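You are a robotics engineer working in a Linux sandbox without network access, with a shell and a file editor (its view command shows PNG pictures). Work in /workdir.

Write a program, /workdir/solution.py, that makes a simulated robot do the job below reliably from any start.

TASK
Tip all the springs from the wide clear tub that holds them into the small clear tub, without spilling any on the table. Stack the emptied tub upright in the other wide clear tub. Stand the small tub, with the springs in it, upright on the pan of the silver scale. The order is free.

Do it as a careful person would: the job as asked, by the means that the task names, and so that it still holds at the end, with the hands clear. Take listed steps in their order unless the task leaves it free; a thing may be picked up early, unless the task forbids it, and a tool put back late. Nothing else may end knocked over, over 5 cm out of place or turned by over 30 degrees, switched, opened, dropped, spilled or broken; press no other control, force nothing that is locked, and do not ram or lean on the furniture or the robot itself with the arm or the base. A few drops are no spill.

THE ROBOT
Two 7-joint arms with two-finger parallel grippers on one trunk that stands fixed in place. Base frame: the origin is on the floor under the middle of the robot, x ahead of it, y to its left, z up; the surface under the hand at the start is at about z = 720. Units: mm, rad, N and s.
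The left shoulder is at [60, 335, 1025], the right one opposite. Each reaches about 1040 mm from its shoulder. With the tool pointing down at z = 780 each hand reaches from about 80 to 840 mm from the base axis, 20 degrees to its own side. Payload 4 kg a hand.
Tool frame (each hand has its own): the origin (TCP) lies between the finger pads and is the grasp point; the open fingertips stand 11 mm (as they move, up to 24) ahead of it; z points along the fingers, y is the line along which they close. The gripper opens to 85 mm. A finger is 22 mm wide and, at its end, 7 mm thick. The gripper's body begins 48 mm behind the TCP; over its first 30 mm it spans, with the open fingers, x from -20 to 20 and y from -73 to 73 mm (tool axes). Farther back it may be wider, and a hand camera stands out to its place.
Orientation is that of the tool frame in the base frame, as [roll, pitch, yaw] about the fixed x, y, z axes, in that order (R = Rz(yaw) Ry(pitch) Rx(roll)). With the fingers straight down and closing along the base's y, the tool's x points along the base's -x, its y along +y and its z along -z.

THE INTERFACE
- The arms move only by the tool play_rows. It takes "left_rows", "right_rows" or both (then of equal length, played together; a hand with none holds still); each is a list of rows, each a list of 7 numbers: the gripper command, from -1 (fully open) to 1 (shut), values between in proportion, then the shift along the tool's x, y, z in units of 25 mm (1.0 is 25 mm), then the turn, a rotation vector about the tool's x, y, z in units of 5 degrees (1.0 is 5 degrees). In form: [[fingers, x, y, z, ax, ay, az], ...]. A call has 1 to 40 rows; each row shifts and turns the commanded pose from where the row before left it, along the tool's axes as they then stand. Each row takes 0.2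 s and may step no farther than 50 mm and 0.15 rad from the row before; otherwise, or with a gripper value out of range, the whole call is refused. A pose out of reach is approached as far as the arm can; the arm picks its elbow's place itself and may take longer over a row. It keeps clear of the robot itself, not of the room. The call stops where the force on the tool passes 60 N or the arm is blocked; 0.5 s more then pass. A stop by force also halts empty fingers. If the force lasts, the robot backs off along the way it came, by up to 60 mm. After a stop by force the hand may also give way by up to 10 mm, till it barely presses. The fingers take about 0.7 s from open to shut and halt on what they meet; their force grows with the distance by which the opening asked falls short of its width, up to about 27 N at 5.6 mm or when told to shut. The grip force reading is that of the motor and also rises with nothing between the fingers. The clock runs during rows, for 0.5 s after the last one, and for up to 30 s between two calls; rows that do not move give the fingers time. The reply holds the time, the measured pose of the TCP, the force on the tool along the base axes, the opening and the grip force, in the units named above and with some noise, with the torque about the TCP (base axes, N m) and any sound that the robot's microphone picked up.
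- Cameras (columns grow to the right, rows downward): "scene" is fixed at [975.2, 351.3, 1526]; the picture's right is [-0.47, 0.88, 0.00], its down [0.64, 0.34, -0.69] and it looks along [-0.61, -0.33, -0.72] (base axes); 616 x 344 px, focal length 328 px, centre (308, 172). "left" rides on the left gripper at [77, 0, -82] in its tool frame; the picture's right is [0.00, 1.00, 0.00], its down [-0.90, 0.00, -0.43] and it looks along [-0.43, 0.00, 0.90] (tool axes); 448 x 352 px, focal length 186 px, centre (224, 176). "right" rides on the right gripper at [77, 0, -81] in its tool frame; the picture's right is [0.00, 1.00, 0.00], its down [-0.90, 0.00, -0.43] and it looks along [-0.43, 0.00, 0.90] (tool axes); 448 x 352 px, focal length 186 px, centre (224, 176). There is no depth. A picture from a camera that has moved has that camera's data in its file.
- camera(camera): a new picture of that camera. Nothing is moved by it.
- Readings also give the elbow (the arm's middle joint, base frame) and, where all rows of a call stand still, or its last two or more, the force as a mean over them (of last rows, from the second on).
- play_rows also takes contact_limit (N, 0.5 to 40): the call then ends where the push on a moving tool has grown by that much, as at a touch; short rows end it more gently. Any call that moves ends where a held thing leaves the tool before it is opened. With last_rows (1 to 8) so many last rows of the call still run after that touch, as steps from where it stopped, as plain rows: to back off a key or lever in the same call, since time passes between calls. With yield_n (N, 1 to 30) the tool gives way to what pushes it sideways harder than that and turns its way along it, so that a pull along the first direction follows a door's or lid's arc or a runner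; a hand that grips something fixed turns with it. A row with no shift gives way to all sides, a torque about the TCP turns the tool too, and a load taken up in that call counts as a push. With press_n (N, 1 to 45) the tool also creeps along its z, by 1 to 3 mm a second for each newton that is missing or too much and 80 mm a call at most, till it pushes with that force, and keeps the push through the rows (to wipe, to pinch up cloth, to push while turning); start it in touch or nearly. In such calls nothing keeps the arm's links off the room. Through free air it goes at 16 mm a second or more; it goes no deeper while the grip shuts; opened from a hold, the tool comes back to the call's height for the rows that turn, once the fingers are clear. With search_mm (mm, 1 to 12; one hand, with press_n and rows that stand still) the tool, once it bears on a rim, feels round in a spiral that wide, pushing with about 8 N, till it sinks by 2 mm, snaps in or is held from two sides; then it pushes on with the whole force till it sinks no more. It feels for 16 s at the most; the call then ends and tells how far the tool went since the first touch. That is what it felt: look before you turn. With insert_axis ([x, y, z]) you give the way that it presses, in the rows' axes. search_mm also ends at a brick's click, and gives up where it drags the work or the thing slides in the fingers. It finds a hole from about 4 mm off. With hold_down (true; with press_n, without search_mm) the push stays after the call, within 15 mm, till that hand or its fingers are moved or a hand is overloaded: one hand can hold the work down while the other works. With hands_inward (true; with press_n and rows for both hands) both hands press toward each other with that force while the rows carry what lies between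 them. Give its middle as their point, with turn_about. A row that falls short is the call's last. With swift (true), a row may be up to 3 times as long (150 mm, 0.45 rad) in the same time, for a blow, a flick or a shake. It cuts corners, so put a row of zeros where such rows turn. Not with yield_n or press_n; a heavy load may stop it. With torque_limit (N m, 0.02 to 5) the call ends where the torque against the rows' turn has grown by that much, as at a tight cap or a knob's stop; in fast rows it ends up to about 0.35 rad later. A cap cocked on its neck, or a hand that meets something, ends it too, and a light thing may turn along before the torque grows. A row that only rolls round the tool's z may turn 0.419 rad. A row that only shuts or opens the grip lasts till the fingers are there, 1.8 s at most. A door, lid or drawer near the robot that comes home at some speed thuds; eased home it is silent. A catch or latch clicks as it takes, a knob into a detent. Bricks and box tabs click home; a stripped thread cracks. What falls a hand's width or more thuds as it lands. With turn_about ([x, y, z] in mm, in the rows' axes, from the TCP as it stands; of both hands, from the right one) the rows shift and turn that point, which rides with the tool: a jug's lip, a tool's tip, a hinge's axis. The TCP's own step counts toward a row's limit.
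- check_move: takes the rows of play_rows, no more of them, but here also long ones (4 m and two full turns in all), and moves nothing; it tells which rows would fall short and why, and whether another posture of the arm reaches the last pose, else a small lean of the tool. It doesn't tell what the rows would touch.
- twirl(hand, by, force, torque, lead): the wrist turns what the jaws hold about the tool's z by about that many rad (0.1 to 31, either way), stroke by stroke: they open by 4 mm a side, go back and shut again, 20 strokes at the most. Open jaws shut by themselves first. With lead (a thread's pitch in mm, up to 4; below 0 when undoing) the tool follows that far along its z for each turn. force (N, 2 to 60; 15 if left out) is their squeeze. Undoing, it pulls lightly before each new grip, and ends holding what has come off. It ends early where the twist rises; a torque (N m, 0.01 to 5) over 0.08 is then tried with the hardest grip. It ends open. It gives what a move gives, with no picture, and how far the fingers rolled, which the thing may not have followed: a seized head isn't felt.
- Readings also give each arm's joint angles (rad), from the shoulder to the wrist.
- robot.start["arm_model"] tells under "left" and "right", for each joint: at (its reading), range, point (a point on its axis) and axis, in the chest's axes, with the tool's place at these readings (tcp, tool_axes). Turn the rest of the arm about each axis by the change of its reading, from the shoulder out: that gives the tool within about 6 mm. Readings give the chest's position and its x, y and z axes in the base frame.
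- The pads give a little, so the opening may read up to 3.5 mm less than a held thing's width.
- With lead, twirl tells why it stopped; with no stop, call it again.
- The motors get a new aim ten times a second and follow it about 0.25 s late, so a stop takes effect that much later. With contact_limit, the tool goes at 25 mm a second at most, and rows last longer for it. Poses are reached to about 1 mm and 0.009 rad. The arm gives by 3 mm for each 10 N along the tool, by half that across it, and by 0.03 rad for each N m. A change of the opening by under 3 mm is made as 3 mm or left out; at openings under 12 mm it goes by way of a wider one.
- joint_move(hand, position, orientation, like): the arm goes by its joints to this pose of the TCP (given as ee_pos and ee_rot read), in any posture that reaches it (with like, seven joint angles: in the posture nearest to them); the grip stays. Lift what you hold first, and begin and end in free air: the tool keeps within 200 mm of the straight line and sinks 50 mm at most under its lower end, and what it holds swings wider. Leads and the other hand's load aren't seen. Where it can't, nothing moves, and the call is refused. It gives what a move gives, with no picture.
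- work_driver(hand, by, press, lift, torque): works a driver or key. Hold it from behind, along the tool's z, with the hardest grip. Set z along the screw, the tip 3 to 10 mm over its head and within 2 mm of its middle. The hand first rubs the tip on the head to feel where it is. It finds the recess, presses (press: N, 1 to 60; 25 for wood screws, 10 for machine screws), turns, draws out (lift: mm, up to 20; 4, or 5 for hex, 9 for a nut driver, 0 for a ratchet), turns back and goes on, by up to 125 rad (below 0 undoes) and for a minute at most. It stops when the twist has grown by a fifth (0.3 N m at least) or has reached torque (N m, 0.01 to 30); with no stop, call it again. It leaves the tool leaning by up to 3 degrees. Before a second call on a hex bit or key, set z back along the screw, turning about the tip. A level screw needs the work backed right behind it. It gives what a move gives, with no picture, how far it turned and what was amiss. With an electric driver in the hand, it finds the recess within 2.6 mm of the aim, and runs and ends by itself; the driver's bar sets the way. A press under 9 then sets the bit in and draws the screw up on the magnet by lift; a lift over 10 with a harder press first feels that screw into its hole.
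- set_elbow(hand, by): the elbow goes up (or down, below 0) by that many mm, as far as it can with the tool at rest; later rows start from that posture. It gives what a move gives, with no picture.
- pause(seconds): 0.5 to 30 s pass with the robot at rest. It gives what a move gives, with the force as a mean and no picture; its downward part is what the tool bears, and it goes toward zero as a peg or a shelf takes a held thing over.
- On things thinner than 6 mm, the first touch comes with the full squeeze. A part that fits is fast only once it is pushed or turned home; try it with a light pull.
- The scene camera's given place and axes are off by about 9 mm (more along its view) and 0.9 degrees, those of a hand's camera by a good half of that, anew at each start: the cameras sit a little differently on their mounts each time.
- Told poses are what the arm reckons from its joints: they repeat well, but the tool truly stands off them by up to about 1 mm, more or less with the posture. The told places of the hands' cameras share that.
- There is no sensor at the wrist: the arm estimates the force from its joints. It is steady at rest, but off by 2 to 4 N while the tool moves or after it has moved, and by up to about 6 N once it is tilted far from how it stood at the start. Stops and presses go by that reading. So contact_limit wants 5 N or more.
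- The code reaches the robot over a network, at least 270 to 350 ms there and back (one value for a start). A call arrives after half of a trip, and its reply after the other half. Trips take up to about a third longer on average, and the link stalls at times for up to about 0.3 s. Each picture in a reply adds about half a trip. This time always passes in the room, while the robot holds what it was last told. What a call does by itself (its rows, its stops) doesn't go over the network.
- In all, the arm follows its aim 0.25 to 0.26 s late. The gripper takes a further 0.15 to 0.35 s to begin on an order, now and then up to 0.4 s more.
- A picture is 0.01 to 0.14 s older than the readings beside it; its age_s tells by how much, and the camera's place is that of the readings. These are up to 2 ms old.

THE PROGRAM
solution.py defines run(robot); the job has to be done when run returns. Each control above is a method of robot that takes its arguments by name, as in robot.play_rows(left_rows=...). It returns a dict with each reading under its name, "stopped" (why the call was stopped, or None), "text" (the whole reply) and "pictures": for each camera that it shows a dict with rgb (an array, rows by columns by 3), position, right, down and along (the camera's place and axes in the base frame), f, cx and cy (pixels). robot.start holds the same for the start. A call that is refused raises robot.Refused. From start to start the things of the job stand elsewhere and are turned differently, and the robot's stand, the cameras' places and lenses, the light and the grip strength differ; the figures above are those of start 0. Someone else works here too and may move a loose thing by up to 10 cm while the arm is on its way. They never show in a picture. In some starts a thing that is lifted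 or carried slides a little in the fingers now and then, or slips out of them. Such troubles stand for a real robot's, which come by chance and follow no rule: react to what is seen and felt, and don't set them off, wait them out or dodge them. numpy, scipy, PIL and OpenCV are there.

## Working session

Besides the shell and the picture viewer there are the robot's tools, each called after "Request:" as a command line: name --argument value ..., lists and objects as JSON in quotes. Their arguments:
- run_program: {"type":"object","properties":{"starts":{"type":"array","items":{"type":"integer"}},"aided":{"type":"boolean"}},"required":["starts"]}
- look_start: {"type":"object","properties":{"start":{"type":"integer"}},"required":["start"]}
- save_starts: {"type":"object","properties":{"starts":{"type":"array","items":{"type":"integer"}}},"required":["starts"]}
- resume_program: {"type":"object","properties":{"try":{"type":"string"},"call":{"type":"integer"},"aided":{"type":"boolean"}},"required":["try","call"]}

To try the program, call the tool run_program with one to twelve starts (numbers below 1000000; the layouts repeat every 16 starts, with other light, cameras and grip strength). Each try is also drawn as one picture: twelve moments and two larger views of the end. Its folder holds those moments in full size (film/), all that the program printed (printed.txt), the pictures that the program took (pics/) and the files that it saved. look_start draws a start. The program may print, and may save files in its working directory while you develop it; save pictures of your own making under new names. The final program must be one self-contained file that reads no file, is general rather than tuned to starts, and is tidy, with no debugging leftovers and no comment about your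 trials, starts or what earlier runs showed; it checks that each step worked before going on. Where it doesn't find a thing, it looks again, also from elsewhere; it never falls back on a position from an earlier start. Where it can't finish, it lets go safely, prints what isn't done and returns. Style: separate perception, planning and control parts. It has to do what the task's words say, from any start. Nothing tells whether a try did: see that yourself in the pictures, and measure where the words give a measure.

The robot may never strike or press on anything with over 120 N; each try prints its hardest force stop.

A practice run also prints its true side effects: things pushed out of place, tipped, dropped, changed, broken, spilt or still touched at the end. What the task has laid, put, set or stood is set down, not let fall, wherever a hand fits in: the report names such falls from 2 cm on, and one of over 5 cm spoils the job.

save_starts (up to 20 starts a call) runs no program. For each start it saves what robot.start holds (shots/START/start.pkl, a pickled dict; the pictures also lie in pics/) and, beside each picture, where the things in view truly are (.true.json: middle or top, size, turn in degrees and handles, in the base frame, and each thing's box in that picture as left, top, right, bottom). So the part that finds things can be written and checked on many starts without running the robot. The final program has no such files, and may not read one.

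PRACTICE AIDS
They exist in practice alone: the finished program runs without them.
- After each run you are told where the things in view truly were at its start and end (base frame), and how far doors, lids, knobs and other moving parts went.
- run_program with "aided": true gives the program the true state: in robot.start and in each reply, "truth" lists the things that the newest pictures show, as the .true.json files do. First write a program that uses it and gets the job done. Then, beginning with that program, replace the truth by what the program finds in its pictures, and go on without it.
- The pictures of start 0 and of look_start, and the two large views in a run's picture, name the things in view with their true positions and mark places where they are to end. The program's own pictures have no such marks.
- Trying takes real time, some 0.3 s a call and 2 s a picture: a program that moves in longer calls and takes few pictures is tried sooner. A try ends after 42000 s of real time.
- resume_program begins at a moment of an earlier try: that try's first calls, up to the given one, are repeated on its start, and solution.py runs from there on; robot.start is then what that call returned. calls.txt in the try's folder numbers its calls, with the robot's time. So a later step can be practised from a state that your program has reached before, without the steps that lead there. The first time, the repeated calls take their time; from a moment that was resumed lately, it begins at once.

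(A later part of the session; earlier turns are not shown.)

View /tmp/m.png

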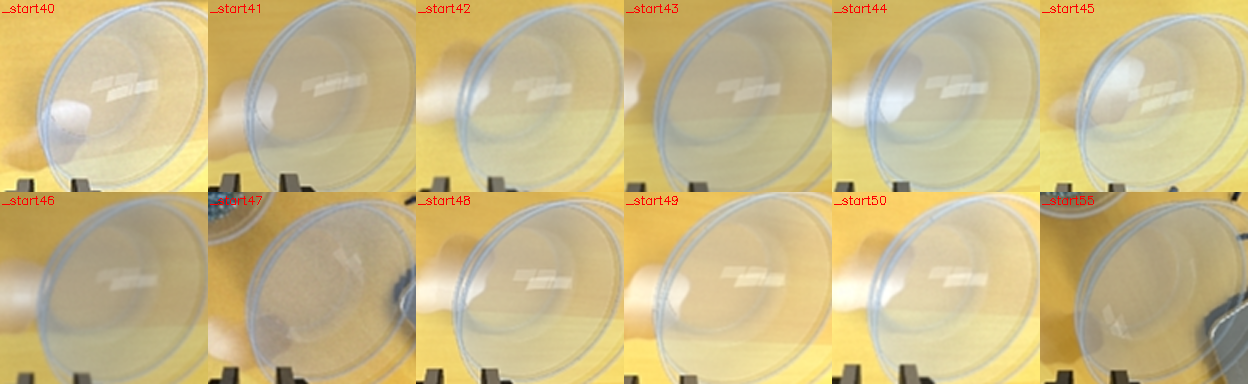

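```bash
cd /workdir/dev && cat build.sh && wc -l p0.py p1.py p2.py p3.py rec.py && cat p0.py p1.py
```

```text
#!/bin/bash
cd /workdir/dev; cat p0.py p1.py p2.py p3.py "$@" > ../solution.py; python3 -m py_compile ../solution.py
   99 p0.py
  371 p1.py
  158 p2.py
  459 p3.py
   46 rec.py
 1133 total
"""Tip the springs into the small tub, nest the emptied tub, stand the small tub on the scale.

Lengths are in mm and angles in rad; poses are 4x4 matrices. The pose of a tub has its
origin in the middle of its rim and its z along its axis; its x points to where it is held.
"""
from dataclasses import dataclass
from itertools import product

import cv2
import numpy as np
from scipy.spatial.transform import Rotation

DEG = np.pi / 180
UP = np.array([0.0, 0.0, 1.0])
TABLE_Z = 720.0


@dataclass(frozen=True)
class Tub:
    name: str
    radius: float       # of the middle of the rolled rim
    height: float       # of the middle of the rolled rim over the foot
    foot_radius: float
    lean: float         # of the wall where the fingers pinch it
    grip_depth: float   # of the fingertips under the rim


SPRING_TUB = Tub("spring tub", 73.9, 62.4, 49.0, 14 * DEG, 27.0)
EMPTY_TUB = Tub("other wide tub", 70.8, 62.4, 47.0, 14 * DEG, 27.0)
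SMALL_TUB = Tub("small tub", 49.9, 56.4, 37.0, 10 * DEG, 22.0)
TUBS = (SPRING_TUB, EMPTY_TUB, SMALL_TUB)
BEAD = 1.8                  # half the thickness of a rolled rim
NEST_RISE = 24.0            # of the spring tub's foot when it sits in the other wide tub
SCALE_SIZE = (220.0, 170.0)
SCALE_HEIGHT = 18.0
PAN_SHIFT = 18.0            # of the pan's middle from the scale's, away from the display


# ---------------------------------------------------------------- geometry

def unit(v):
    v = np.asarray(v, float)
    return v / np.maximum(np.linalg.norm(v, axis=-1, keepdims=True), 1e-9)


def shift(*xyz):
    pose = np.eye(4)
    pose[:3, 3] = np.ravel(xyz)
    return pose


def turn(*rotation_vector):
    pose = np.eye(4)
    pose[:3, :3] = cv2.Rodrigues(np.ravel(rotation_vector).astype(float))[0]
    return pose


def nudge(six):
    """The small pose made of three shifts and three turns."""
    return shift(six[:3]) @ turn(six[3:6])


def inverse(pose):
    return np.linalg.inv(pose)


def apply(pose, points):
    return np.asarray(points, float) @ pose[:3, :3].T + pose[:3, 3]


def turn_between(a, b):
    """Rotation vector from pose a to pose b, in a's axes."""
    return Rotation.from_matrix(a[:3, :3].T @ b[:3, :3]).as_rotvec()


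def angle_between(a, b):
    return float(np.linalg.norm(turn_between(a, b)))


def distance(a, b):
    return float(np.linalg.norm(a[:3, 3] - b[:3, 3]))


def level_distance(a, b):
    return float(np.linalg.norm(a[:2, 3] - b[:2, 3]))


def tilt_of(pose):
    return float(np.arccos(np.clip(pose[2, 2], -1, 1)))


def heading_of(vector):
    return float(np.arctan2(vector[1], vector[0]))


def circle(radius, count, z=0.0):
    a = np.linspace(0, 2 * np.pi, count, endpoint=False)
    return np.stack([radius * np.cos(a), radius * np.sin(a), np.full(count, z)], -1)


# -------------------------------------------------------------- perception

class View:
    """One picture. `mount` corrects the camera's told pose, in the camera's own axes."""

    def __init__(self, picture, mount=None, opening=None):
        self.rgb = np.asarray(picture["rgb"], np.float32)
        self.focal = float(picture["f"])
        self.centre = np.array([picture["cx"], picture["cy"]]) - 0.5
        axes = np.column_stack([picture["right"], picture["down"], picture["along"]])
        self.told = shift(picture["position"]) @ turn(Rotation.from_matrix(axes).as_rotvec())
        self.mount = np.eye(4) if mount is None else mount
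        self.red, self.green, self.blue = cv2.split(cv2.GaussianBlur(self.rgb, (0, 0), 0.6))
        self.paleness = (self.blue + 10) / (self.red + 10)
        self.light = np.percentile(self.red, 90)
        self.free = np.ones(self.blue.shape, np.float32)
        if opening is not None:
            self._mask_gripper(opening)
        self.cues = cv2.merge([self.blue, self.paleness])
        self.springs = self._find_springs() * self.free
        self.clear = self.free - self.springs

    def _find_springs(self):
        """Springs lying together are bluish, glittering and not dark."""
        paleness, green, blue = (cv2.blur(c, (7, 7)) for c in (self.paleness, self.green, self.blue))
        mask = ((paleness > 1.0) & (green > 0.36 * self.light) & (green > 0.72 * blue)
                & (glitter_of(self.green, 7) > 0.025))
        return np.float32(cv2.morphologyEx(np.uint8(mask), cv2.MORPH_OPEN, disc(2)))

    def _mask_gripper(self, opening):
        """Blank out the dark pixels in the part of the picture where the fingers stand."""
        inner, outer = 0.75 * opening - 16, 0.75 * opening + 30
        half = np.array([(inner, 8), (outer, 8), (outer + 50, 50), (230, 95), (230, 180),
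                         (0, 180), (0, 95), (inner, 95)])
        region = np.zeros(self.free.shape, np.uint8)
        for side in (-1, 1):
            cv2.fillPoly(region, [np.int32(half * (side, 1) + self.centre)], 1)
        dark = (region > 0) & (self.red < 0.45 * self.light)
        self.free[cv2.dilate(dark.astype(np.uint8), np.ones((3, 3))) > 0] = 0

    @property
    def pose(self):
        return self.told @ self.mount

    def project(self, points):
        local = apply(inverse(self.pose), points)
        return self.centre + self.focal * local[..., :2] / np.maximum(local[..., 2:], 1.0)

    def rays(self, pixels):
        """Directions of these pixels, in the camera's axes."""
        xy = (np.asarray(pixels) - self.centre) / self.focal
        return unit(np.concatenate([xy, np.ones_like(xy[..., :1])], -1))


def sample(image, pixels):
    """The image's values at a 2-D array of pixels; 0 outside the picture."""
    pixels = np.clip(pixels, -50, 5000).astype(np.float32)
    return cv2.remap(image, pixels[..., 0], pixels[..., 1], cv2.INTER_LINEAR)


def disc(radius):
    return cv2.getStructuringElement(cv2.MORPH_ELLIPSE, (2 * int(radius) + 1,) * 2)


def glitter_of(channel, size):
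    """How much the pixels of a patch typically differ from their neighbours, as a share."""
    grain = np.uint8(np.minimum(4 * np.abs(channel - cv2.medianBlur(channel, 5)), 255))
    return cv2.medianBlur(grain, size) / (4 * cv2.blur(channel, (size, size)) + 80)


def level_grid(z, step, x=(120, 980), y=(-600, 500)):
    """Points that cover the work area at one height."""
    xs, ys = np.meshgrid(np.arange(*x, step), np.arange(*y, step), indexing="ij")
    return np.stack([xs, ys, np.full(xs.shape, z)], -1)


def line_strength(middle, one, other, floor):
    """By what share a line's middle stands out over both of its sides."""
    flank = 0.7 * np.maximum(one, other) + 0.3 * np.minimum(one, other)
    return (middle - flank) / (middle + floor)


@dataclass
class Marks:
    """Where a view shows a rim: the rim's points, their pixels and the normals there."""
    view: View
    points: np.ndarray
    pixels: np.ndarray
    normals: np.ndarray
    in_sight: int

    def misses(self, pose):
        return ((self.view.project(apply(pose, self.points)) - self.pixels) * self.normals).sum(1)


@dataclass
class Sighting:
    pose: np.ndarray
    support: float      # share of the rim in sight that is confirmed
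    in_sight: float     # share of the rim that is in sight
    miss: float         # mean distance of the marks from the rim, in pixels

    @property
    def sure(self):
        return self.support > 0.7 and self.in_sight > 0.4

    @property
    def merit(self):
        return self.support * min(1.0, 0.5 + self.in_sight) - 0.1 * self.miss


RIM_POINTS = 120


def rim_marks(view, tub, pose, reach):
    """Look for the rim, a line bluer than its sides, within `reach` pixels of this pose."""
    ring = circle(tub.radius, RIM_POINTS)
    line = view.project(apply(pose, ring))
    tangent = unit(np.roll(line, -1, 0) - np.roll(line, 1, 0))
    normal = tangent[:, ::-1] * (1, -1)
    depth = np.maximum(apply(inverse(view.pose) @ pose, ring)[:, 2], 40)
    side = (normal * (1.6 + BEAD * view.focal / depth)[:, None])[:, None]
    offsets = np.arange(-reach, reach + 0.1, 0.25)
    pixels = line[:, None] + offsets[:, None] * normal[:, None]

    def value(at):
        return sum(sample(view.cues, at + k * tangent[:, None]) for k in (-1.2, 0, 1.2)) / 3

    middle = (value(pixels - 0.2 * side) + value(pixels + 0.2 * side)) / 2
    cues = line_strength(middle, value(pixels - side), value(pixels + side), np.array([20, 0.1]))
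    strength = np.maximum(cues[..., 0], np.minimum(cues[..., 1], 0.04 + 0.1 * cues[..., 1]))
    free = np.minimum(sample(view.clear, pixels - side), sample(view.clear, pixels + side)) > 0.99
    bright = middle[..., 0] > 0.3 * view.light
    strength = np.where(free & bright, strength, 0) * (1 - 0.3 * (offsets / (reach + 2)) ** 2)
    in_sight = free.mean(1) > 0.6
    rows, best = np.arange(RIM_POINTS), strength.argmax(1)
    good = in_sight & (strength[rows, best] > 0.015) & (best > 0) & (best < len(offsets) - 1)
    return Marks(view, ring[good], pixels[rows, best][good], normal[good], int(in_sight.sum()))


def robust_solve(misses, start, spread, tolerance, rounds=3):
    """Parameters near 0 (within about `spread`) that make most of the misses small."""
    x, spread = np.array(start, float), np.asarray(spread, float)
    for _ in range(rounds):
        miss = misses(x)
        slopes = np.column_stack([(misses(x + step) - miss) * 100 for step in np.diag(spread / 100)])
        weighted = slopes.T / (1 + (miss / tolerance) ** 2) ** 2
        x -= spread * np.linalg.solve(weighted @ slopes + np.eye(len(x)), weighted @ miss + x / spread)
    return x


STANDING = (15, 15, 0.3, 0.002, 0.002)    # how far a guess may be off: shifts, then tilts
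LOOSE = (15, 15, 6, 0.06, 0.06)
HELD = (0.7, 5, 5, 0.08, 0.08)            # the same, about the pinched point of the rim


def fit_rim(views, tub, guess, spread, reaches=(6, 3, 2)):
    """Refine the pose of a tub from its rim."""
    pivot = shift(tub.radius if spread is HELD else 0, 0, 0)
    before, after = guess @ pivot, inverse(pivot)

    def posed(x):
        return before @ nudge(np.append(x, 0)) @ after

    def misses(x):
        pose = posed(x)
        return np.concatenate([m.misses(pose) for m in marks])

    x = np.zeros(5)
    for reach in reaches:
        marks = [rim_marks(view, tub, posed(x), reach) for view in views]
        x = robust_solve(misses, x, spread, 0.7 * reach)
    miss, in_sight = np.abs(misses(x)), sum(m.in_sight for m in marks)
    return Sighting(posed(x), (miss < 1.0).sum() / max(in_sight, 1),
                    max(m.in_sight for m in marks) / RIM_POINTS, miss.mean() if miss.size else 9.0)


def rim_candidates(view, radius, z, count=4, step=2.0):
    """Middles of the likeliest level rings of this radius at this height."""
    grid = level_grid(z, step)
    pixels = view.project(grid)
    blue, clear = sample(view.blue, pixels), np.float32(sample(view.clear, pixels) > 0.99)
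    blue, clear = cv2.GaussianBlur(blue, (0, 0), 0.7), cv2.erode(clear, np.ones((5, 5)))

    def moved(image, by):
        matrix = np.float32([[1, 0, -by[1] / step], [0, 1, -by[0] / step]])
        return cv2.warpAffine(image, matrix, image.shape[::-1])

    votes, seen = np.zeros_like(blue), np.zeros_like(blue)
    for way in circle(1.0, 48)[:24]:
        line = line_strength(blue, moved(blue, 6 * way), moved(blue, -6 * way), 20)
        line = cv2.dilate(np.clip(line / 0.06, 0, 1), np.ones((2, 2))) * clear
        for side in (-radius, radius):
            votes += moved(line, side * way)
            seen += moved(clear, side * way)
    score = cv2.GaussianBlur(votes / np.maximum(seen, 30), (0, 0), 0.7)
    middles = []
    for _ in range(count):
        row, column = np.unravel_index(score.argmax(), score.shape)
        if score[row, column] > 0.25:
            middles.append(grid[row, column])
        cv2.circle(score, (int(column), int(row)), int(12 / step), 0, -1)
    return middles


def spring_share(view, tub, pose):
    """Share of a tub's floor, as far as it is in sight, that shows springs."""
    floor = np.array([circle(r * tub.foot_radius, 24, 8 - tub.height) for r in (0.25, 0.5, 0.75)])
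    pixels = view.project(apply(pose, floor))
    return sample(view.springs, pixels).sum() / max(sample(view.free, pixels).sum(), 20)


def fit_standing(view, tub, guess, reaches=(6, 3, 2)):
    """Fit a tub that stands as guessed or, if that suits the picture better, askew."""
    as_guessed = fit_rim([view], tub, guess, STANDING, reaches)
    if as_guessed.support > 0.85:
        return as_guessed
    askew = fit_rim([view], tub, as_guessed.pose, LOOSE, (6, 4, 3, 2))
    return askew if askew.support > max(0.85, as_guessed.support + 0.1) else as_guessed


def find_tub(views, tub, foot_heights=(TABLE_Z,), filled=None, taken=(), last=None):
    """The pose of this tub on which the views agree best, or None.

    `filled` says whether it must show springs; `taken` lists the poses of other tubs. Of two
    tubs that look alike, the one at the `last` pose of this tub is preferred.
    """
    found = []
    for view, foot_z in product(views, foot_heights):
        for middle in rim_candidates(view, tub.radius, foot_z + tub.height):
            seen = fit_standing(view, tub, shift(middle), (4, 3, 2))
            if (seen.sure and filled in (None, spring_share(view, tub, seen.pose) > 0.4)
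                    and all(distance(seen.pose, other) > 15 for other in taken)
                    and not any(v is view and distance(seen.pose, s.pose) < 5 for v, s in found)):
                found.append((view, seen))

    def backing(seen):
        unmoved = last is not None and distance(seen.pose, last) < 8
        return 3 * unmoved + seen.merit + sum(s.merit for _, s in found if distance(s.pose, seen.pose) < 8)

    return max((seen for _, seen in found), key=backing).pose if found else None


def springs_left(views, tub, poses):
    """Whether springs lie on the low side of a tipped tub. They glitter at the same pixels
    in all views, while the room behind them passes by."""
    low_side = np.concatenate([circle(tub.radius, 48), circle(tub.foot_radius, 48, -tub.height)])
    low_side = low_side[low_side[:, 0] < -20]
    glitter = []
    for view, pose in zip(views, poses):
        outline = cv2.convexHull(np.int32(view.project(apply(pose, low_side))))
        inside = cv2.fillConvexPoly(np.zeros_like(view.free), outline, 1)
        glitter.append(glitter_of(view.blue, 9) * view.free * inside)
    return (np.min(glitter, 0) > 0.035).sum() > 30


def find_held(view, tub, expected):
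    """The tub in the fingers, which may have slid or swung from where it is expected."""
    best = fit_rim([view], tub, expected, HELD)
    if best.support < 0.85:
        pivot = shift(tub.radius, 0, 0)
        for slide, roll, pitch in product((0, -7, -14, 7), (0, -7, 7, -14, 14), (0, -5, 5, -10, 10)):
            moved = nudge([0, 0, slide, roll * DEG, pitch * DEG, 0])
            other = fit_rim([view], tub, expected @ pivot @ moved @ inverse(pivot), HELD, (10, 6, 3, 2))
            if other.merit > best.merit + 0.03:
                best = other
            if best.support > 0.9 and best.sure:
                break
    return best


FINGERTIP = np.array([(11, 49.0, -1), (11, 49.0, 6.5), (11, 42.0, 6.5), (-11, 42.0, 6.5),
                      (-11, 42.0, -8)])     # outline of an open fingertip, seen from its camera


def fingertip_marks(views, tool):
    """The corners of both open fingertips (base frame, as in views[0]) and their pixels."""
    backdrop = np.max([view.red - view.blue for view in views], 0)
    steps = np.arange(-20, 20.1, 0.25)
    shifts = np.stack(np.meshgrid(steps, steps), -1).reshape(-1, 1, 2)
    points, pixels = [], []
    for side in (1, -1):
        corners = apply(tool, FINGERTIP * (1, side, 1))
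        outline = views[0].project(corners)
        contrast = 0
        for a, b in zip(outline, outline[1:]):
            edge, out = shifts + np.linspace(a, b, 8)[1:-1], side * unit(b - a)[::-1] * (-1, 1)
            contrast += (sample(backdrop, edge + out) - sample(backdrop, edge - out)).sum(1)
        points.append(corners)
        pixels.append(outline + shifts[contrast.argmax()])
    return np.concatenate(points), np.concatenate(pixels)


def calibrate_mount(views, tool):
    """How the hand camera truly sits, from views with open fingers; `tool` is views[0]'s.

    The fingertips fix its place. The rims, which must agree between the views, fix its aim.
    """
    spread, x, marks = [5, 5, 5, 0.01, 0.01, 0.01], np.zeros(6), []

    def remount(x):
        for view in views:
            view.mount = nudge(x)

    def misses(x):
        remount(x)
        fingers = (views[0].project(corners) - pixels).ravel()
        return np.concatenate([fingers] * 8 + [m.misses(posed(x, i)) for i, m in marks])

    def posed(x, i):
        return shift(x[6 + 2 * i], x[7 + 2 * i], 0) @ tubs[i][1]

    for _ in range(2):
        remount(x)
        corners, pixels = fingertip_marks(views, tool)
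        x = robust_solve(misses, x, spread, 50)
    remount(x)
    found = [(tub, find_tub(views, tub, filled=tub is SPRING_TUB)) for tub in TUBS]
    tubs = [(tub, pose) for tub, pose in found if pose is not None]
    x, spread = np.append(x, np.zeros(2 * len(tubs))), spread + [10] * (2 * len(tubs))
    for tolerance in (4, 2, 1):
        marks = []
        for (i, (tub, _)), view in product(enumerate(tubs), views):
            sighting = fit_rim([view], tub, posed(x, i), STANDING)
            if sighting.sure:
                marks.append((i, rim_marks(view, tub, sighting.pose, 2)))
        x = robust_solve(misses, x, spread, tolerance)
        remount(x)
    return nudge(x)


def find_pan(view, step=1.5):
    """The pose of the scale's pan, its x toward the display, or None. The scale is a grey
    slab of known size on the table."""
    grid = level_grid(TABLE_Z + SCALE_HEIGHT, step)
    pixels = view.project(grid)
    paleness, green = sample(view.paleness, pixels), sample(view.green, pixels)
    free = sample(view.free, pixels) > 0.99
    slabs = []
    for level in (0.6, 0.67, 0.74, 0.81, 0.88, 0.95):
        grey = np.uint8(free & (paleness > level) & (paleness < 1.45))
        grey = cv2.morphologyEx(grey, cv2.MORPH_OPEN, disc(12 / step))
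        for contour in cv2.findContours(grey, cv2.RETR_EXTERNAL, cv2.CHAIN_APPROX_NONE)[0]:
            outline = np.float32(grid[contour[:, 0, 1], contour[:, 0, 0], :2])
            middle, sides, angle = cv2.minAreaRect(outline)
            error = np.abs(np.sort(sides)[::-1] - SCALE_SIZE).max()
            if error < 10 and cv2.contourArea(outline) > 0.92 * sides[0] * sides[1]:
                slabs.append((error, middle, (angle + 90 * (sides[0] < sides[1])) * DEG))
    if not slabs:
        return None
    _, middle, angle = min(slabs)
    slab = shift(*middle, TABLE_Z + SCALE_HEIGHT) @ turn(0, 0, angle)
    local = apply(inverse(slab), grid)
    inside = (np.abs(local[..., :2]) < np.array(SCALE_SIZE) / 2 - 10).all(-1)
    ink = cv2.morphologyEx(green, cv2.MORPH_BLACKHAT, disc(12 / step)) / (green + 20)
    ends = [(ink[inside & (side * local[..., 0] > 50)] ** 2).sum() for side in (1, -1)]
    return slab @ turn(0, 0, 0 if ends[0] > ends[1] else np.pi) @ shift(-PAN_SHIFT, 0, 0)


def scale_moved(view, pan):
    """Whether a side of the scale is missing where this pose of its pan puts it."""
    along = np.linspace(-0.8, 0.8, 24)[None, :, None]
    for out in circle(1.0, 4):
        edge = (out + along * np.cross(UP, out)) * (*SCALE_SIZE, 0) / 2 + (PAN_SHIFT, 0, 0)
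        inner, outer = (view.project(apply(pan, edge + by * out)) for by in (-16, 22))
        in_sight = np.minimum(sample(view.clear, inner), sample(view.clear, outer)) > 0.99
        contrast = (sample(view.paleness, inner) - sample(view.paleness, outer))[in_sight]
        if contrast.size >= 3 and np.percentile(contrast, 75) < 0.15:
            return True
    return False
```

```bash
cd /workdir/dev && cat p2.py
```

```text
# ---------------------------------------------------------------- planning

SHOULDER = np.array([60.0, -335.0, 1025.0])     # of the right arm, which does the work
WORK_POSTURE = [0.19, 0.55, -1.11, 1.35, 0.49, 1.53, 1.89]  # elbow out, room to turn the hand
IDLE_PLACE = (330, 520, 1150)                   # of the left hand, out of the way
WRIST = np.array([0.0, 0.0, -310.0])            # in the tool's frame
LOWEST_WRIST_Z = TABLE_Z + 105
TRAVEL_Z = TABLE_Z + 160                        # of the empty hand
CARRY_Z = TABLE_Z + 42                          # of a carried tub's foot, over the small parts
SHUT_TIP = 24.0                                 # of the shut fingertips ahead of the TCP
HOVER = 90.0                                    # of the hand back from its grip, to look
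LIP_OFFSET = 12.0                               # of the pouring lip short of the small tub's middle
POUR_TILTS = np.array([30, 50, 60, 67, *range(74, 141, 6)]) * DEG

# Places of the hand camera and turns of the hand (degrees) that cover the work area.
SURVEY = [((290, 0, 1150), 0), ((560, -120, 1070), -10), ((660, -80, 1090), -170),
          ((570, 130, 1060), -90), ((330, 160, 1060), -50)]
WIDER_SURVEY = [((300, 220, 1130), 0), ((330, -200, 1130), 0), ((600, -330, 1100), -10),
                ((620, -120, 1100), -90), ((560, 130, 1050), -20)]


def hand_down(position, yaw):
    return shift(position) @ turn(0, 0, yaw) @ turn(0, np.pi, 0)


def survey_pose(place, degrees):
    return hand_down(place, degrees * DEG) @ shift(-77, 0, 82)


def facing(pose, heading):
    """The same tub pose with its x toward this heading."""
    way = pose[:3, :3].T @ [np.cos(heading), np.sin(heading), 0]
    return pose @ turn(0, 0, heading_of(way))


def upright(tub, place, foot_z, heading):
    return shift(place[0], place[1], foot_z + tub.height) @ turn(0, 0, heading)


def pinch(tub):
    """The tool's pose, in the tub's frame, with one finger on each side of the wall."""
    at_rim = shift(tub.radius - 4, 0, 0) @ turn(0, tub.lean, 0) @ hand_down((0, 0, 0), np.pi / 2)
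    return at_rim @ shift(0, 0, tub.grip_depth - SHUT_TIP)


def grip_left(tub, hold):
    """How far the fingertips reach under the rim; `hold` is the tub in the tool's frame."""
    return SHUT_TIP - apply(hold, [tub.radius - 4, 0, 0])[2]


def blend(a, b, share, anchor=(0, 0, 0)):
    """A tool pose between a and b. The anchor (tool frame) goes straight, and the hand
    turns about the vertical the way round that its last joint allows."""
    yaws = [(heading_of(p[:3, 0]) + np.pi / 2) % (2 * np.pi) for p in (a, b)]
    rest_a, rest_b = turn(0, 0, -yaws[0]) @ a, turn(0, 0, -yaws[1]) @ b
    pose = (turn(0, 0, yaws[0] + share * (yaws[1] - yaws[0])) @ rest_a
            @ turn(share * turn_between(rest_a, rest_b)))
    pose[:3, 3] += (1 - share) * apply(a, anchor) + share * apply(b, anchor) - apply(pose, anchor)
    return pose


def eased_path(start, waypoints, step, turn_step, anchor=(0, 0, 0)):
    """One pose a row through the waypoints, starting and stopping gently at each."""
    path = []
    for a, b in zip([start, *waypoints], waypoints):
        rough = [blend(a, b, share, anchor) for share in np.linspace(0, 1, 5)]
        rows = sum(max(distance(p, q) / step, angle_between(p, q) / turn_step)
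                   for p, q in zip(rough, rough[1:]))
        count = np.arange(1, int(np.ceil(rows + min(2, rows))) + 1)
        shares = np.cumsum(np.minimum(np.minimum(count, count[::-1]), 3))
        path += [blend(a, b, share / shares[-1], anchor) for share in shares]
    return path


def rows_for(start, path, grip):
    return [[grip, *map(float, (inverse(a) @ b)[:3, 3] / 25), *map(float, turn_between(a, b) / (5 * DEG))]
            for a, b in zip([start, *path], path)]


def grip_headings(tub, pose, others):
    """Sides on which to hold a tub at this pose, best first: toward the shoulder, which
    leans the hand away from the robot, and clear of the other tubs."""
    def cost(heading):
        finger = apply(facing(pose, heading), [tub.radius + 25, 0, 0])
        gaps = [np.linalg.norm(finger[:2] - at[:2, 3]) - other.radius for other, at in others
                if level_distance(pose, at) > 30]
        return abs(heading - home) / DEG + sum(3 * max(0, 45 - gap) for gap in gaps)

    home = heading_of(SHOULDER - pose[:3, 3]) - 10 * DEG
    return sorted(home + np.arange(-90, 91, 15) * DEG, key=cost)


def gap_to_tub(tub, pose, points):
    """The least distance of these points from the tub's body; below 0 within it."""
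    local = apply(inverse(pose), points)
    profile = np.float32([(-99, BEAD), (tub.radius + BEAD, BEAD), (tub.radius + BEAD, -BEAD),
                          (tub.radius - 3, -10), (tub.foot_radius + 2, -tub.height), (-99, -tub.height)])
    return -max(cv2.pointPolygonTest(profile, (float(np.hypot(x, y)), float(z)), True)
                for x, y, z in local)


def pour_pose(small, other, heading, tilt):
    """The spring tub tilted over the small tub, its lip as low as the standing rims allow."""
    rims = np.concatenate([apply(small, circle(SMALL_TUB.radius, 48)),
                           apply(other, circle(EMPTY_TUB.radius, 48))])
    margin = BEAD + np.interp(tilt, [40 * DEG, 70 * DEG], [12, 6])
    lowest = (shift(small[:3, 3]) @ turn(0, 0, heading) @ shift(LIP_OFFSET, 0, 0)
              @ turn(0, -tilt, 0) @ shift(SPRING_TUB.radius, 0, 0))
    floor = max(0.0, LOWEST_WRIST_Z - apply(lowest @ pinch(SPRING_TUB), WRIST)[2])
    rise = 110.0
    for _ in range(12):
        rise = max(floor, rise - gap_to_tub(SPRING_TUB, shift(rise * UP) @ lowest, rims) + margin)
    return shift(rise * UP) @ lowest


def pour_headings(small, other):
    """Sides of the small tub from which to pour, best first. The level hand then lies across
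    the arm's line of reach, its wrist at an easy distance from the shoulder."""
    def cost(heading):
        wrist = apply(pour_pose(small, other, heading, 105 * DEG) @ pinch(SPRING_TUB), WRIST)
        span = np.linalg.norm((wrist - SHOULDER)[:2])
        crowding = 150 - min(level_distance(pour_pose(small, other, heading, 0), other),
                             level_distance(shift(wrist), other))
        return abs(heading - across) / DEG + max(0, 370 - span, span - 620) + max(0, crowding) / 2

    across = heading_of(small[:3, 3] - SHOULDER) + 62 * DEG
    return sorted(across + np.arange(-40, 61, 10) * DEG, key=cost)


def carry_route(tub, start, goal, others):
    """Upright tub poses from start to over the goal: low and round the other tubs where
    there is a way, else over them."""
    a, b = start[:2, 3], goal[:2, 3]

    def passable(via):
        line = np.concatenate([np.linspace(a, via, 25), np.linspace(via, b, 25)])
        for other, at in others:
            gaps = np.linalg.norm(line - at[:2, 3], axis=1) - other.radius - tub.radius
            if gaps.min() < max(0, min(25, gaps[0] - 0.5, gaps[-1] - 0.5)):
                return False
        return True

    def legs(via):
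        return np.linalg.norm(via - a), np.linalg.norm(b - via)

    detours = [a + share * (b - a) + side * unit(b - a)[::-1] * (-1, 1)
               for share in (0, 0.25, 0.5, 0.75, 1) for side in range(-200, 201, 20)]
    via = next((v for v in [b] + sorted(detours, key=lambda v: sum(legs(v))) if passable(v)), None)
    foot_z = max(CARRY_Z, goal[2, 3] - tub.height)
    if via is None:
        via, foot_z = b, max(foot_z, *(at[2, 3] + 18 for _, at in others))
    first, last = (heading_of(p[:3, 0]) % (2 * np.pi) for p in (start, goal))
    route = [upright(tub, a, foot_z, first), upright(tub, b, foot_z, last)]
    if via is not b:
        route.insert(1, upright(tub, via, foot_z, first + (last - first) * legs(via)[0] / sum(legs(via))))
    return route
```

```bash
cd /workdir/dev && cat p3.py rec.py
```

```text
# ----------------------------------------------------------------- control

class Setback(Exception):
    """A step did not go as planned."""


class Arm:
    """Moves one arm along poses and keeps its readings."""

    def __init__(self, robot, side):
        self.robot, self.side, self.grip = robot, side, -1.0
        self._read(robot.start)

    def _read(self, reply):
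        rotation = Rotation.from_euler("xyz", reply[f"{self.side}_ee_rot"])
        self.pose = shift(reply[f"{self.side}_ee_pos"]) @ turn(rotation.as_rotvec())
        self.opening = reply[f"{self.side}_opening"]

    def _rows(self, path):
        return {f"{self.side}_rows": rows_for(self.pose, path, self.grip)}

    def play(self, path, **options):
        """Go through these poses, one a row. Returns why it ended early, or None."""
        for first in range(0, len(path), 40):
            part = path[first:first + 40]
            tolerance = 6 + 0.02 * distance(self.pose, part[-1])
            reply = self.robot.play_rows(**self._rows(part), **options)
            self._read(reply)
            if reply["stopped"]:
                return reply["stopped"]
            if distance(self.pose, part[-1]) > tolerance or angle_between(self.pose, part[-1]) > 3 * DEG:
                return "the arm fell short"
        return None

    def follow(self, path, **options):
        ended = self.play(path, **options)
        if ended:
            raise Setback(ended)

    def go(self, *waypoints, step=35.0, turn_step=0.13, anchor=(0, 0, 0), **options):
        self.follow(eased_path(self.pose, waypoints, step, turn_step, anchor), **options)

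    def feel_to(self, *waypoints, force=7):
        """Go slowly through the waypoints; returns whether a touch ended the move."""
        return self.play(eased_path(self.pose, waypoints, 4.5, 0.04), contact_limit=force) is not None

    def travel_route(self, goal):
        """Waypoints that keep the empty hand over the tubs on its way."""
        ends = (self.pose, goal) if level_distance(self.pose, goal) > 15 else ()
        return [shift((TRAVEL_Z - p[2, 3]) * UP) @ p for p in ends if p[2, 3] < TRAVEL_Z - 15] + [goal]

    def travel(self, goal):
        self.go(*self.travel_route(goal))

    def reaches(self, waypoints):
        """Whether the arm can pass through these poses from where it is."""
        path = []
        for a, b in zip([self.pose, *waypoints], waypoints):
            path += [blend(a, b, 0.5), b]
        try:
            return "every row is in reach" in self.robot.check_move(**self._rows(path))["text"]
        except self.robot.Refused:
            return False

    def take_posture(self, goal, joints):
        angles = Rotation.from_matrix(goal[:3, :3]).as_euler("xyz")
        reply = self.robot.joint_move(hand=self.side, position=goal[:3, 3].tolist(),
                                      orientation=angles.tolist(), like=joints)
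        self._read(reply)

    @property
    def holds_something(self):
        return self.grip > 0.99 and self.opening > 1.5

    def set_opening(self, opening):
        self.grip = 1 - 2 * opening / 85
        self.follow([self.pose] * 2)


class Job:
    """The three steps, each checked; after a setback it looks at the table anew and goes on."""

    def __init__(self, robot):
        self.robot = robot
        self.arm, self.idle_arm = Arm(robot, "right"), Arm(robot, "left")
        self.camera_to_tool = inverse(View(robot.start["pictures"]["right"]).told) @ self.arm.pose
        self.mount = None       # the hand camera's correction
        self.poses = {}         # where each tub stands, or last stood
        self.pan = None
        self.held = None        # the tub in the fingers
        self.hold = None        # its pose in the tool's frame
        self.pouring = None     # heading and tilt while the spring tub is tipped
        self.pour_begun = self.poured = self.emptied = False

    # Looking

    def look(self):
        picture = self.robot.camera(camera="right")["pictures"]["right"]
        return View(picture, self.mount, self.arm.opening)

    def tool_in(self, view):
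        return view.told @ self.camera_to_tool

    def others(self, tub):
        return [(t, pose) for t, pose in self.poses.items() if t not in (tub, self.held)]

    def search(self, views, tub, last=None):
        """Find a tub, wherever it can stand at this stage of the job."""
        feet = [TABLE_Z]
        if self.poured and tub is not EMPTY_TUB:
            feet.append(TABLE_Z + (SCALE_HEIGHT if tub is SMALL_TUB else NEST_RISE))
        filled = tub is (SMALL_TUB if self.poured else SPRING_TUB)
        if self.pour_begun and not self.poured and tub is not EMPTY_TUB:
            filled = None
        return find_tub(views, tub, feet, filled, [pose for _, pose in self.others(tub)], last)

    def survey(self):
        """Find the three tubs and the pan with the empty hand."""
        self.rise()
        self.arm.set_opening(85)
        self.settle_posture()
        views = [self.view_from(*station) for station in SURVEY]
        if self.mount is None:
            self.mount = calibrate_mount(views, self.tool_in(views[0]))
        last, self.poses, further = self.poses, {}, list(WIDER_SURVEY)
        while True:
            for tub in (EMPTY_TUB, SPRING_TUB, SMALL_TUB):
                if tub not in self.poses and (pose := self.search(views, tub, last.get(tub))) is not None:
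                    self.poses[tub] = pose
            self.locate_pan(views)
            missing = [t.name for t in TUBS if t not in self.poses] + ["scale"] * (self.pan is None)
            if not missing:
                return
            if not further:
                raise Setback("not found: " + ", ".join(missing))
            views.append(self.view_from(*further.pop(0)))

    def locate_pan(self, views):
        pans = [pan for pan in map(find_pan, views) if pan is not None]
        if pans:
            self.pan = min(pans, key=lambda pan: sum(distance(pan, other) for other in pans))
        elif self.pan is not None and any(scale_moved(view, self.pan) for view in views):
            self.pan = None

    def view_from(self, place, degrees):
        self.arm.travel(survey_pose(place, degrees))
        return self.look()

    def track(self, view, tub):
        """Update where a standing tub is; returns how far that is from where it was."""
        before = self.poses[tub]
        seen = fit_standing(view, tub, before)
        if seen.support > 0.7 and seen.in_sight > 0.25:
            self.poses[tub] = seen.pose
        elif seen.support < 0.55 and seen.in_sight > 0.25:
            pose = self.search([view], tub)
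            if pose is None:
                raise Setback(f"the {tub.name} is no longer where it was")
            self.poses[tub] = pose
        return level_distance(before, self.poses[tub])

    def check_hold(self):
        """Measure how the tub sits in the fingers; returns the view that was used."""
        view, tub = self.look(), self.held
        tool = self.tool_in(view)
        seen = find_held(view, tub, tool @ self.hold)
        if seen.support > 0.7 and seen.in_sight > 0.25:
            hold = inverse(tool) @ seen.pose
            self.hold = hold @ turn(0, 0, heading_of(inverse(hold)[:3, 3]))
        if not self.arm.holds_something:
            raise Setback(f"the {tub.name} is not in the fingers")
        return view

    def require_firm_hold(self):
        swing = turn_between(inverse(pinch(self.held)), self.hold)
        if grip_left(self.held, self.hold) < 14 or np.linalg.norm(swing[:2]) > 14 * DEG:
            raise Setback(f"the {self.held.name} has slid in the fingers")

    # Handling

    def rise(self):
        self.arm.go(shift(max(0.0, TRAVEL_Z + 100 - self.arm.pose[2, 3]) * UP) @ self.arm.pose)

    def settle_posture(self):
        """Bring the arm into its working posture, where it is or at a survey station."""
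        for goal in (survey_pose(*SURVEY[0]), self.arm.pose, survey_pose(*SURVEY[1])):
            try:
                return self.arm.take_posture(goal, WORK_POSTURE)
            except self.robot.Refused:
                continue

    def first_in_reach(self, choices, waypoints_for, what):
        for choice in choices:
            if self.arm.reaches(waypoints_for(choice)):
                return choice
        raise Setback(f"{what} is out of reach")

    def pick(self, tub):
        """Pinch a tub by its wall and lift it, following it if it is moved meanwhile."""
        def grip(heading, back=0.0):
            return facing(self.poses[tub], heading) @ pinch(tub) @ shift(0, 0, -back)

        self.arm.set_opening(26)
        for _ in range(4):
            side = self.first_in_reach(grip_headings(tub, self.poses[tub], self.others(tub)),
                                       lambda h: self.arm.travel_route(grip(h, HOVER)) + [grip(h)],
                                       f"the {tub.name}")
            self.arm.travel(grip(side, HOVER))
            if self.track(self.look(), tub) > 12:
                continue
            hover = self.arm.pose
            self.arm.go(grip(side, tub.grip_depth + 12), step=15)
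            if self.track(self.look(), tub) < 8:
                touched = self.arm.feel_to(grip(side), force=9)
                if self.track(self.look(), tub) < 6 and not touched:
                    break
            self.arm.go(hover, step=15)
        else:
            raise Setback(f"the fingers did not get round the wall of the {tub.name}")
        self.held, self.hold = tub, inverse(self.arm.pose) @ facing(self.poses[tub], side)
        self.arm.set_opening(0)
        self.check_hold()
        self.arm.go(shift(20 * UP) @ self.arm.pose, step=6)
        self.check_hold()
        self.require_firm_hold()

    def held_pose(self):
        return self.arm.pose @ self.hold

    def tools_for(self, tub_poses):
        return [pose @ inverse(self.hold) for pose in tub_poses]

    def carry(self, *tub_poses):
        self.arm.go(*self.tools_for(tub_poses), step=20, turn_step=0.1, anchor=self.hold[:3, 3])

    def route_to(self, goal):
        return carry_route(self.held, self.held_pose(), goal, self.others(self.held))

    def bring_over(self, place, foot_z, clearance, what):
        """Carry the held tub to over a place on which it can then be set down."""
        tub = self.held

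        def route(heading):
            return self.route_to(upright(tub, place, foot_z + clearance, heading))

        side = self.first_in_reach(grip_headings(tub, upright(tub, place, foot_z, 0), self.others(tub)),
                                   lambda h: self.tools_for(route(h) + [upright(tub, place, foot_z, h)]),
                                   what)
        self.carry(*route(side))

    def set_down(self, place, foot_z):
        """Lower the held tub till it stands, let go and back off."""
        tub, side = self.held, heading_of(self.held_pose()[:3, 0])
        self.carry(upright(tub, place, self.held_pose()[2, 3] - tub.height, side),
                   upright(tub, place, foot_z + 16, side))
        self.check_hold()
        self.poses[tub] = upright(tub, place, foot_z, side)
        self.arm.feel_to(*self.tools_for([shift(8 * UP) @ self.poses[tub], self.poses[tub]]))
        self.let_go()

    def let_go(self):
        self.held = None
        self.arm.set_opening(16)
        if self.arm.pose[2, 2] < -0.8:
            self.arm.go(self.arm.pose @ shift(0, 0, -HOVER), step=12)

    def put_back(self):
        """Stand the held tub where it last stood."""
        if self.pouring:
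            self.tip_back()
        stood = self.poses[self.held]
        foot_z = stood[2, 3] - self.held.height
        self.check_hold()
        if level_distance(stood, self.held_pose()) > 20:
            self.bring_over(stood[:3, 3], foot_z, 25, "the tub's old place")
        self.set_down(stood[:3, 3], foot_z)

    def put_down_here(self):
        """Lower the held tub straight down till it bears on something, and let go."""
        drop = self.held_pose()[2, 3] - self.held.height - TABLE_Z
        self.arm.feel_to(shift(-drop * UP) @ self.arm.pose)
        self.let_go()

    def free_the_hand(self):
        for way in (self.put_back, self.put_back, self.put_down_here):
            if self.held and self.arm.holds_something:
                self.tried(way)
        if self.held:
            self.tried(self.let_go)
        self.pouring = None

    # The steps

    def pour_poses(self, side, tilts):
        return [pour_pose(self.poses[SMALL_TUB], self.poses[EMPTY_TUB], side, tilt) for tilt in tilts]

    def tip(self, goal, step):
        """Tilt the spring tub about its lip; new measurements are blended in on the way."""
        side, tilt = self.pouring
        tilts = np.linspace(tilt, goal, int(np.ceil(abs(goal - tilt) / step)) + 2)
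        path = self.tools_for(self.pour_poses(side, tilts))
        error = inverse(path[0]) @ self.arm.pose
        six = np.append(error[:3, 3], turn_between(path[0], self.arm.pose))
        fade = np.clip(1 - np.arange(len(path)) / min(5, len(path) - 1), 0, 1)
        try:
            self.arm.follow([pose @ nudge(share * six) for pose, share in zip(path, fade)][1:])
        finally:
            self.pouring = side, tilt_of(self.held_pose())

    def tip_back(self):
        self.tip(0.0, 4 * DEG)
        self.pouring = None

    def pour(self):
        """Tip the springs slowly into the small tub, till none is seen in the spring tub."""
        def approach(heading):
            start = self.pour_poses(heading, [0.0])[0]
            beside = start @ shift(SMALL_TUB.radius + 15, 0, 0)
            return self.route_to(upright(SPRING_TUB, beside[:3, 3], CARRY_Z, heading)) + [beside, start]

        self.pick(SPRING_TUB)
        for _ in range(3):
            side = self.first_in_reach(
                pour_headings(self.poses[SMALL_TUB], self.poses[EMPTY_TUB]),
                lambda h: self.tools_for(approach(h) + self.pour_poses(h, POUR_TILTS[::2])), "the small tub")
            self.carry(*approach(side)[:-1])
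            if self.track(self.check_hold(), SMALL_TUB) < 15:
                break
        else:
            raise Setback("the small tub does not stay in its place")
        self.require_firm_hold()
        self.carry(*self.pour_poses(side, [0.0]))
        self.pouring, self.pour_begun = (side, 0.0), True
        views = []
        for tilt in POUR_TILTS:
            self.require_firm_hold()
            self.tip(tilt, (2.0 if tilt <= 50 * DEG else 0.5) * DEG)
            views.append(self.check_hold())
            if self.track(views[-1], SMALL_TUB) > 15:
                raise Setback("the small tub has moved")
        self.poured = True
        for _ in range(3):
            poses = [self.tool_in(view) @ self.hold for view in views[-3:]]
            self.emptied = not springs_left(views[-3:], SPRING_TUB, poses)
            if self.emptied:
                break
            self.arm.follow([shift(8 * UP) @ self.arm.pose, self.arm.pose] * 5)
            views[-1] = self.check_hold()
        self.tip_back()

    def stack(self):
        """Nest the emptied tub in the other wide tub."""
        if not self.nested():
            self.lower_into_other_tub()
        if self.nested() and not self.stacked(3.5 * DEG):
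            self.press_level()
        if not self.stacked():
            raise Setback("the emptied tub does not sit upright in the other one")

    def lower_into_other_tub(self):
        if self.held is None:
            self.pick(SPRING_TUB)
        for _ in range(3):
            self.bring_over(self.poses[EMPTY_TUB][:3, 3], TABLE_Z + NEST_RISE, 58, "the other wide tub")
            if self.track(self.check_hold(), EMPTY_TUB) < 15:
                break
        else:
            raise Setback("the other wide tub does not stay in its place")
        self.set_down(self.poses[EMPTY_TUB][:3, 3], TABLE_Z + NEST_RISE)
        self.confirm_stack()

    def press_level(self):
        """Push lightly on the middle of the nested tub's floor, which levels it."""
        floor = hand_down((*self.poses[EMPTY_TUB][:2, 3], TABLE_Z + NEST_RISE + SHUT_TIP + 1),
                          heading_of(-self.arm.pose[:3, 0]))
        self.arm.travel(shift(140 * UP) @ floor)
        self.arm.set_opening(0)
        self.arm.feel_to(floor)
        self.arm.go(shift(140 * UP) @ floor, step=15)
        self.confirm_stack()

    def confirm_stack(self):
        view = self.look()
        self.track(view, EMPTY_TUB)
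        self.poses[SPRING_TUB] = shift(NEST_RISE * UP) @ self.poses[EMPTY_TUB]
        self.confirm(view, SPRING_TUB)

    def weigh(self):
        """Stand the small tub on the pan."""
        self.pick(SMALL_TUB)
        place = self.pan[:3, 3]
        self.bring_over(place, place[2], 24, "the scale")
        if scale_moved(self.check_hold(), self.pan):
            raise Setback("the scale is no longer where it was")
        self.set_down(place, place[2])
        view = self.look()
        self.confirm(view, SMALL_TUB)
        self.locate_pan([view])
        if not self.on_pan():
            raise Setback("the small tub does not stand on the pan")

    def confirm(self, view, tub):
        """Measure how a tub stands that has just been let go."""
        seen = fit_rim([view], tub, self.poses.pop(tub), LOOSE, (8, 5, 3, 3, 2))
        if not seen.sure:
            raise Setback(f"the {tub.name} is not seen where it was set down")
        self.poses[tub] = seen.pose

    def nested(self):
        upper, lower = self.poses.get(SPRING_TUB), self.poses.get(EMPTY_TUB)
        return upper is not None and lower is not None and level_distance(upper, lower) < 25

    def stacked(self, most_tilt=7 * DEG):
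        return (self.nested() and tilt_of(self.poses[SPRING_TUB]) < most_tilt
                and distance(self.poses[SPRING_TUB], shift(NEST_RISE * UP) @ self.poses[EMPTY_TUB]) < 10)

    def on_pan(self):
        small = self.poses.get(SMALL_TUB)
        return (small is not None and self.pan is not None and tilt_of(small) < 7 * DEG
                and level_distance(small, self.pan) < 22)

    def undone(self):
        steps = [(self.emptied, "the springs are not all tipped into the small tub"),
                 (self.stacked(), "the emptied tub is not stacked in the other wide tub"),
                 (self.on_pan(), "the small tub is not on the scale's pan")]
        return [text for done, text in steps if not done]

    def attempt(self):
        """Look at the table and do what is still to be done."""
        self.survey()
        if not self.poured:
            self.pour()
        if not self.stacked():
            self.stack()
        if not self.on_pan():
            self.weigh()

    def tried(self, action):
        try:
            action()
            return True
        except (Setback, self.robot.Refused) as setback:
            print(f"Setback: {setback}")
            return False

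    def do(self):
        self.tried(lambda: self.idle_arm.go(hand_down(IDLE_PLACE, 45 * DEG)))
        for _ in range(6):
            if self.tried(self.attempt):
                break
            self.free_the_hand()
        self.tried(self.rise)
        print("Not done: " + "; ".join(self.undone()) if self.undone() else "Done.")


def run(robot):
    Job(robot).do()


# ---- practice recording
def run(robot):
    import pickle, sys
    log = open('log.txt', 'w'); shots = []
    def say(*a): log.write(' '.join(map(str, a)) + '\n'); log.flush()
    def where():
        f, names = sys._getframe(2), []
        while f:
            if f.f_code.co_name in ('survey', 'pick', 'pour', 'stack', 'weigh', 'set_down', 'free_the_hand', 'check_hold', 'let_go', 'tip', 'bring_over', 'press_level'): names.append(f.f_code.co_name)
            f = f.f_back
        return '.'.join(names[::-1])
    def state():
        j = job[0]
        t = ' '.join(f"{t.name[:3]}{np.round(p[:3,3]).astype(int).tolist()}/{tilt_of(p)/DEG:.0f}" for t, p in j.poses.items() if t is not j.held)
        if j.held:
            h = j.held_pose(); t += f" held mid{np.round(apply(h,[0,0,-j.held.height/2])).astype(int).tolist()}/{tilt_of(h)/DEG:.0f} depth {grip_left(j.held,j.hold):.1f} swing {np.round(turn_between(inverse(pinch(j.held)), j.hold)/DEG,1).tolist()}"
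        return t
    class Spy:
        start, Refused = robot.start, robot.Refused
        def __getattr__(s, name):
            def call(**k):
                w = where()
                if last[0] == 'camera': say('   belief', state())
                last[0] = name
                try: r = getattr(robot, name)(**k)
                except robot.Refused as e: say(n[0], name, w, 'REFUSED', e); raise
                n[0] += 1
                if name == 'camera':
                    j = job[0]
                    shots.append({**r, 'label': w, 'call': n[0], 'right_opening': j.arm.opening, 'mount': j.mount, 'hold': j.hold, 'held': j.held and j.held.name, 'poses': {t.name: p for t, p in j.poses.items()}, 'c2t': j.camera_to_tool, 'pan': j.pan})
                    say(n[0], 'SNAP', len(shots) - 1, w, ' '.join(f"{t['name'][:7]}{[int(c) for c in t['centre']]}/{t['tilt']}" for t in r.get('truth', []) if t['name'].endswith('tub')))
                elif name == 'check_move': say(n[0], name, w, r['text'][:150].replace('\n', ' '))
                else:
                    h = 'left' if 'left_rows' in k else 'right'
                    extra = [l for l in r['text'].split('\n') if not l.startswith(('left', 'right', 'time', 'chest'))]
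                    say(n[0], w, 't', r['time'], r[h + '_ee_pos'], 'F', r[h + '_contact_force'], 'o', r[h + '_opening'], 'q', np.round(r[h + '_joint angles'], 1).tolist(), *extra)
                return r
            return call
    job, n, last = [None], [0], [None]
    job[0] = Job(Spy())
    try: globals().get('experiment', Job.do)(job[0])
    finally:
        say('   belief', state(), 'pan', None if job[0].pan is None else job[0].pan[:3,3])
        pickle.dump(shots, open('shots.pkl', 'wb'))
```

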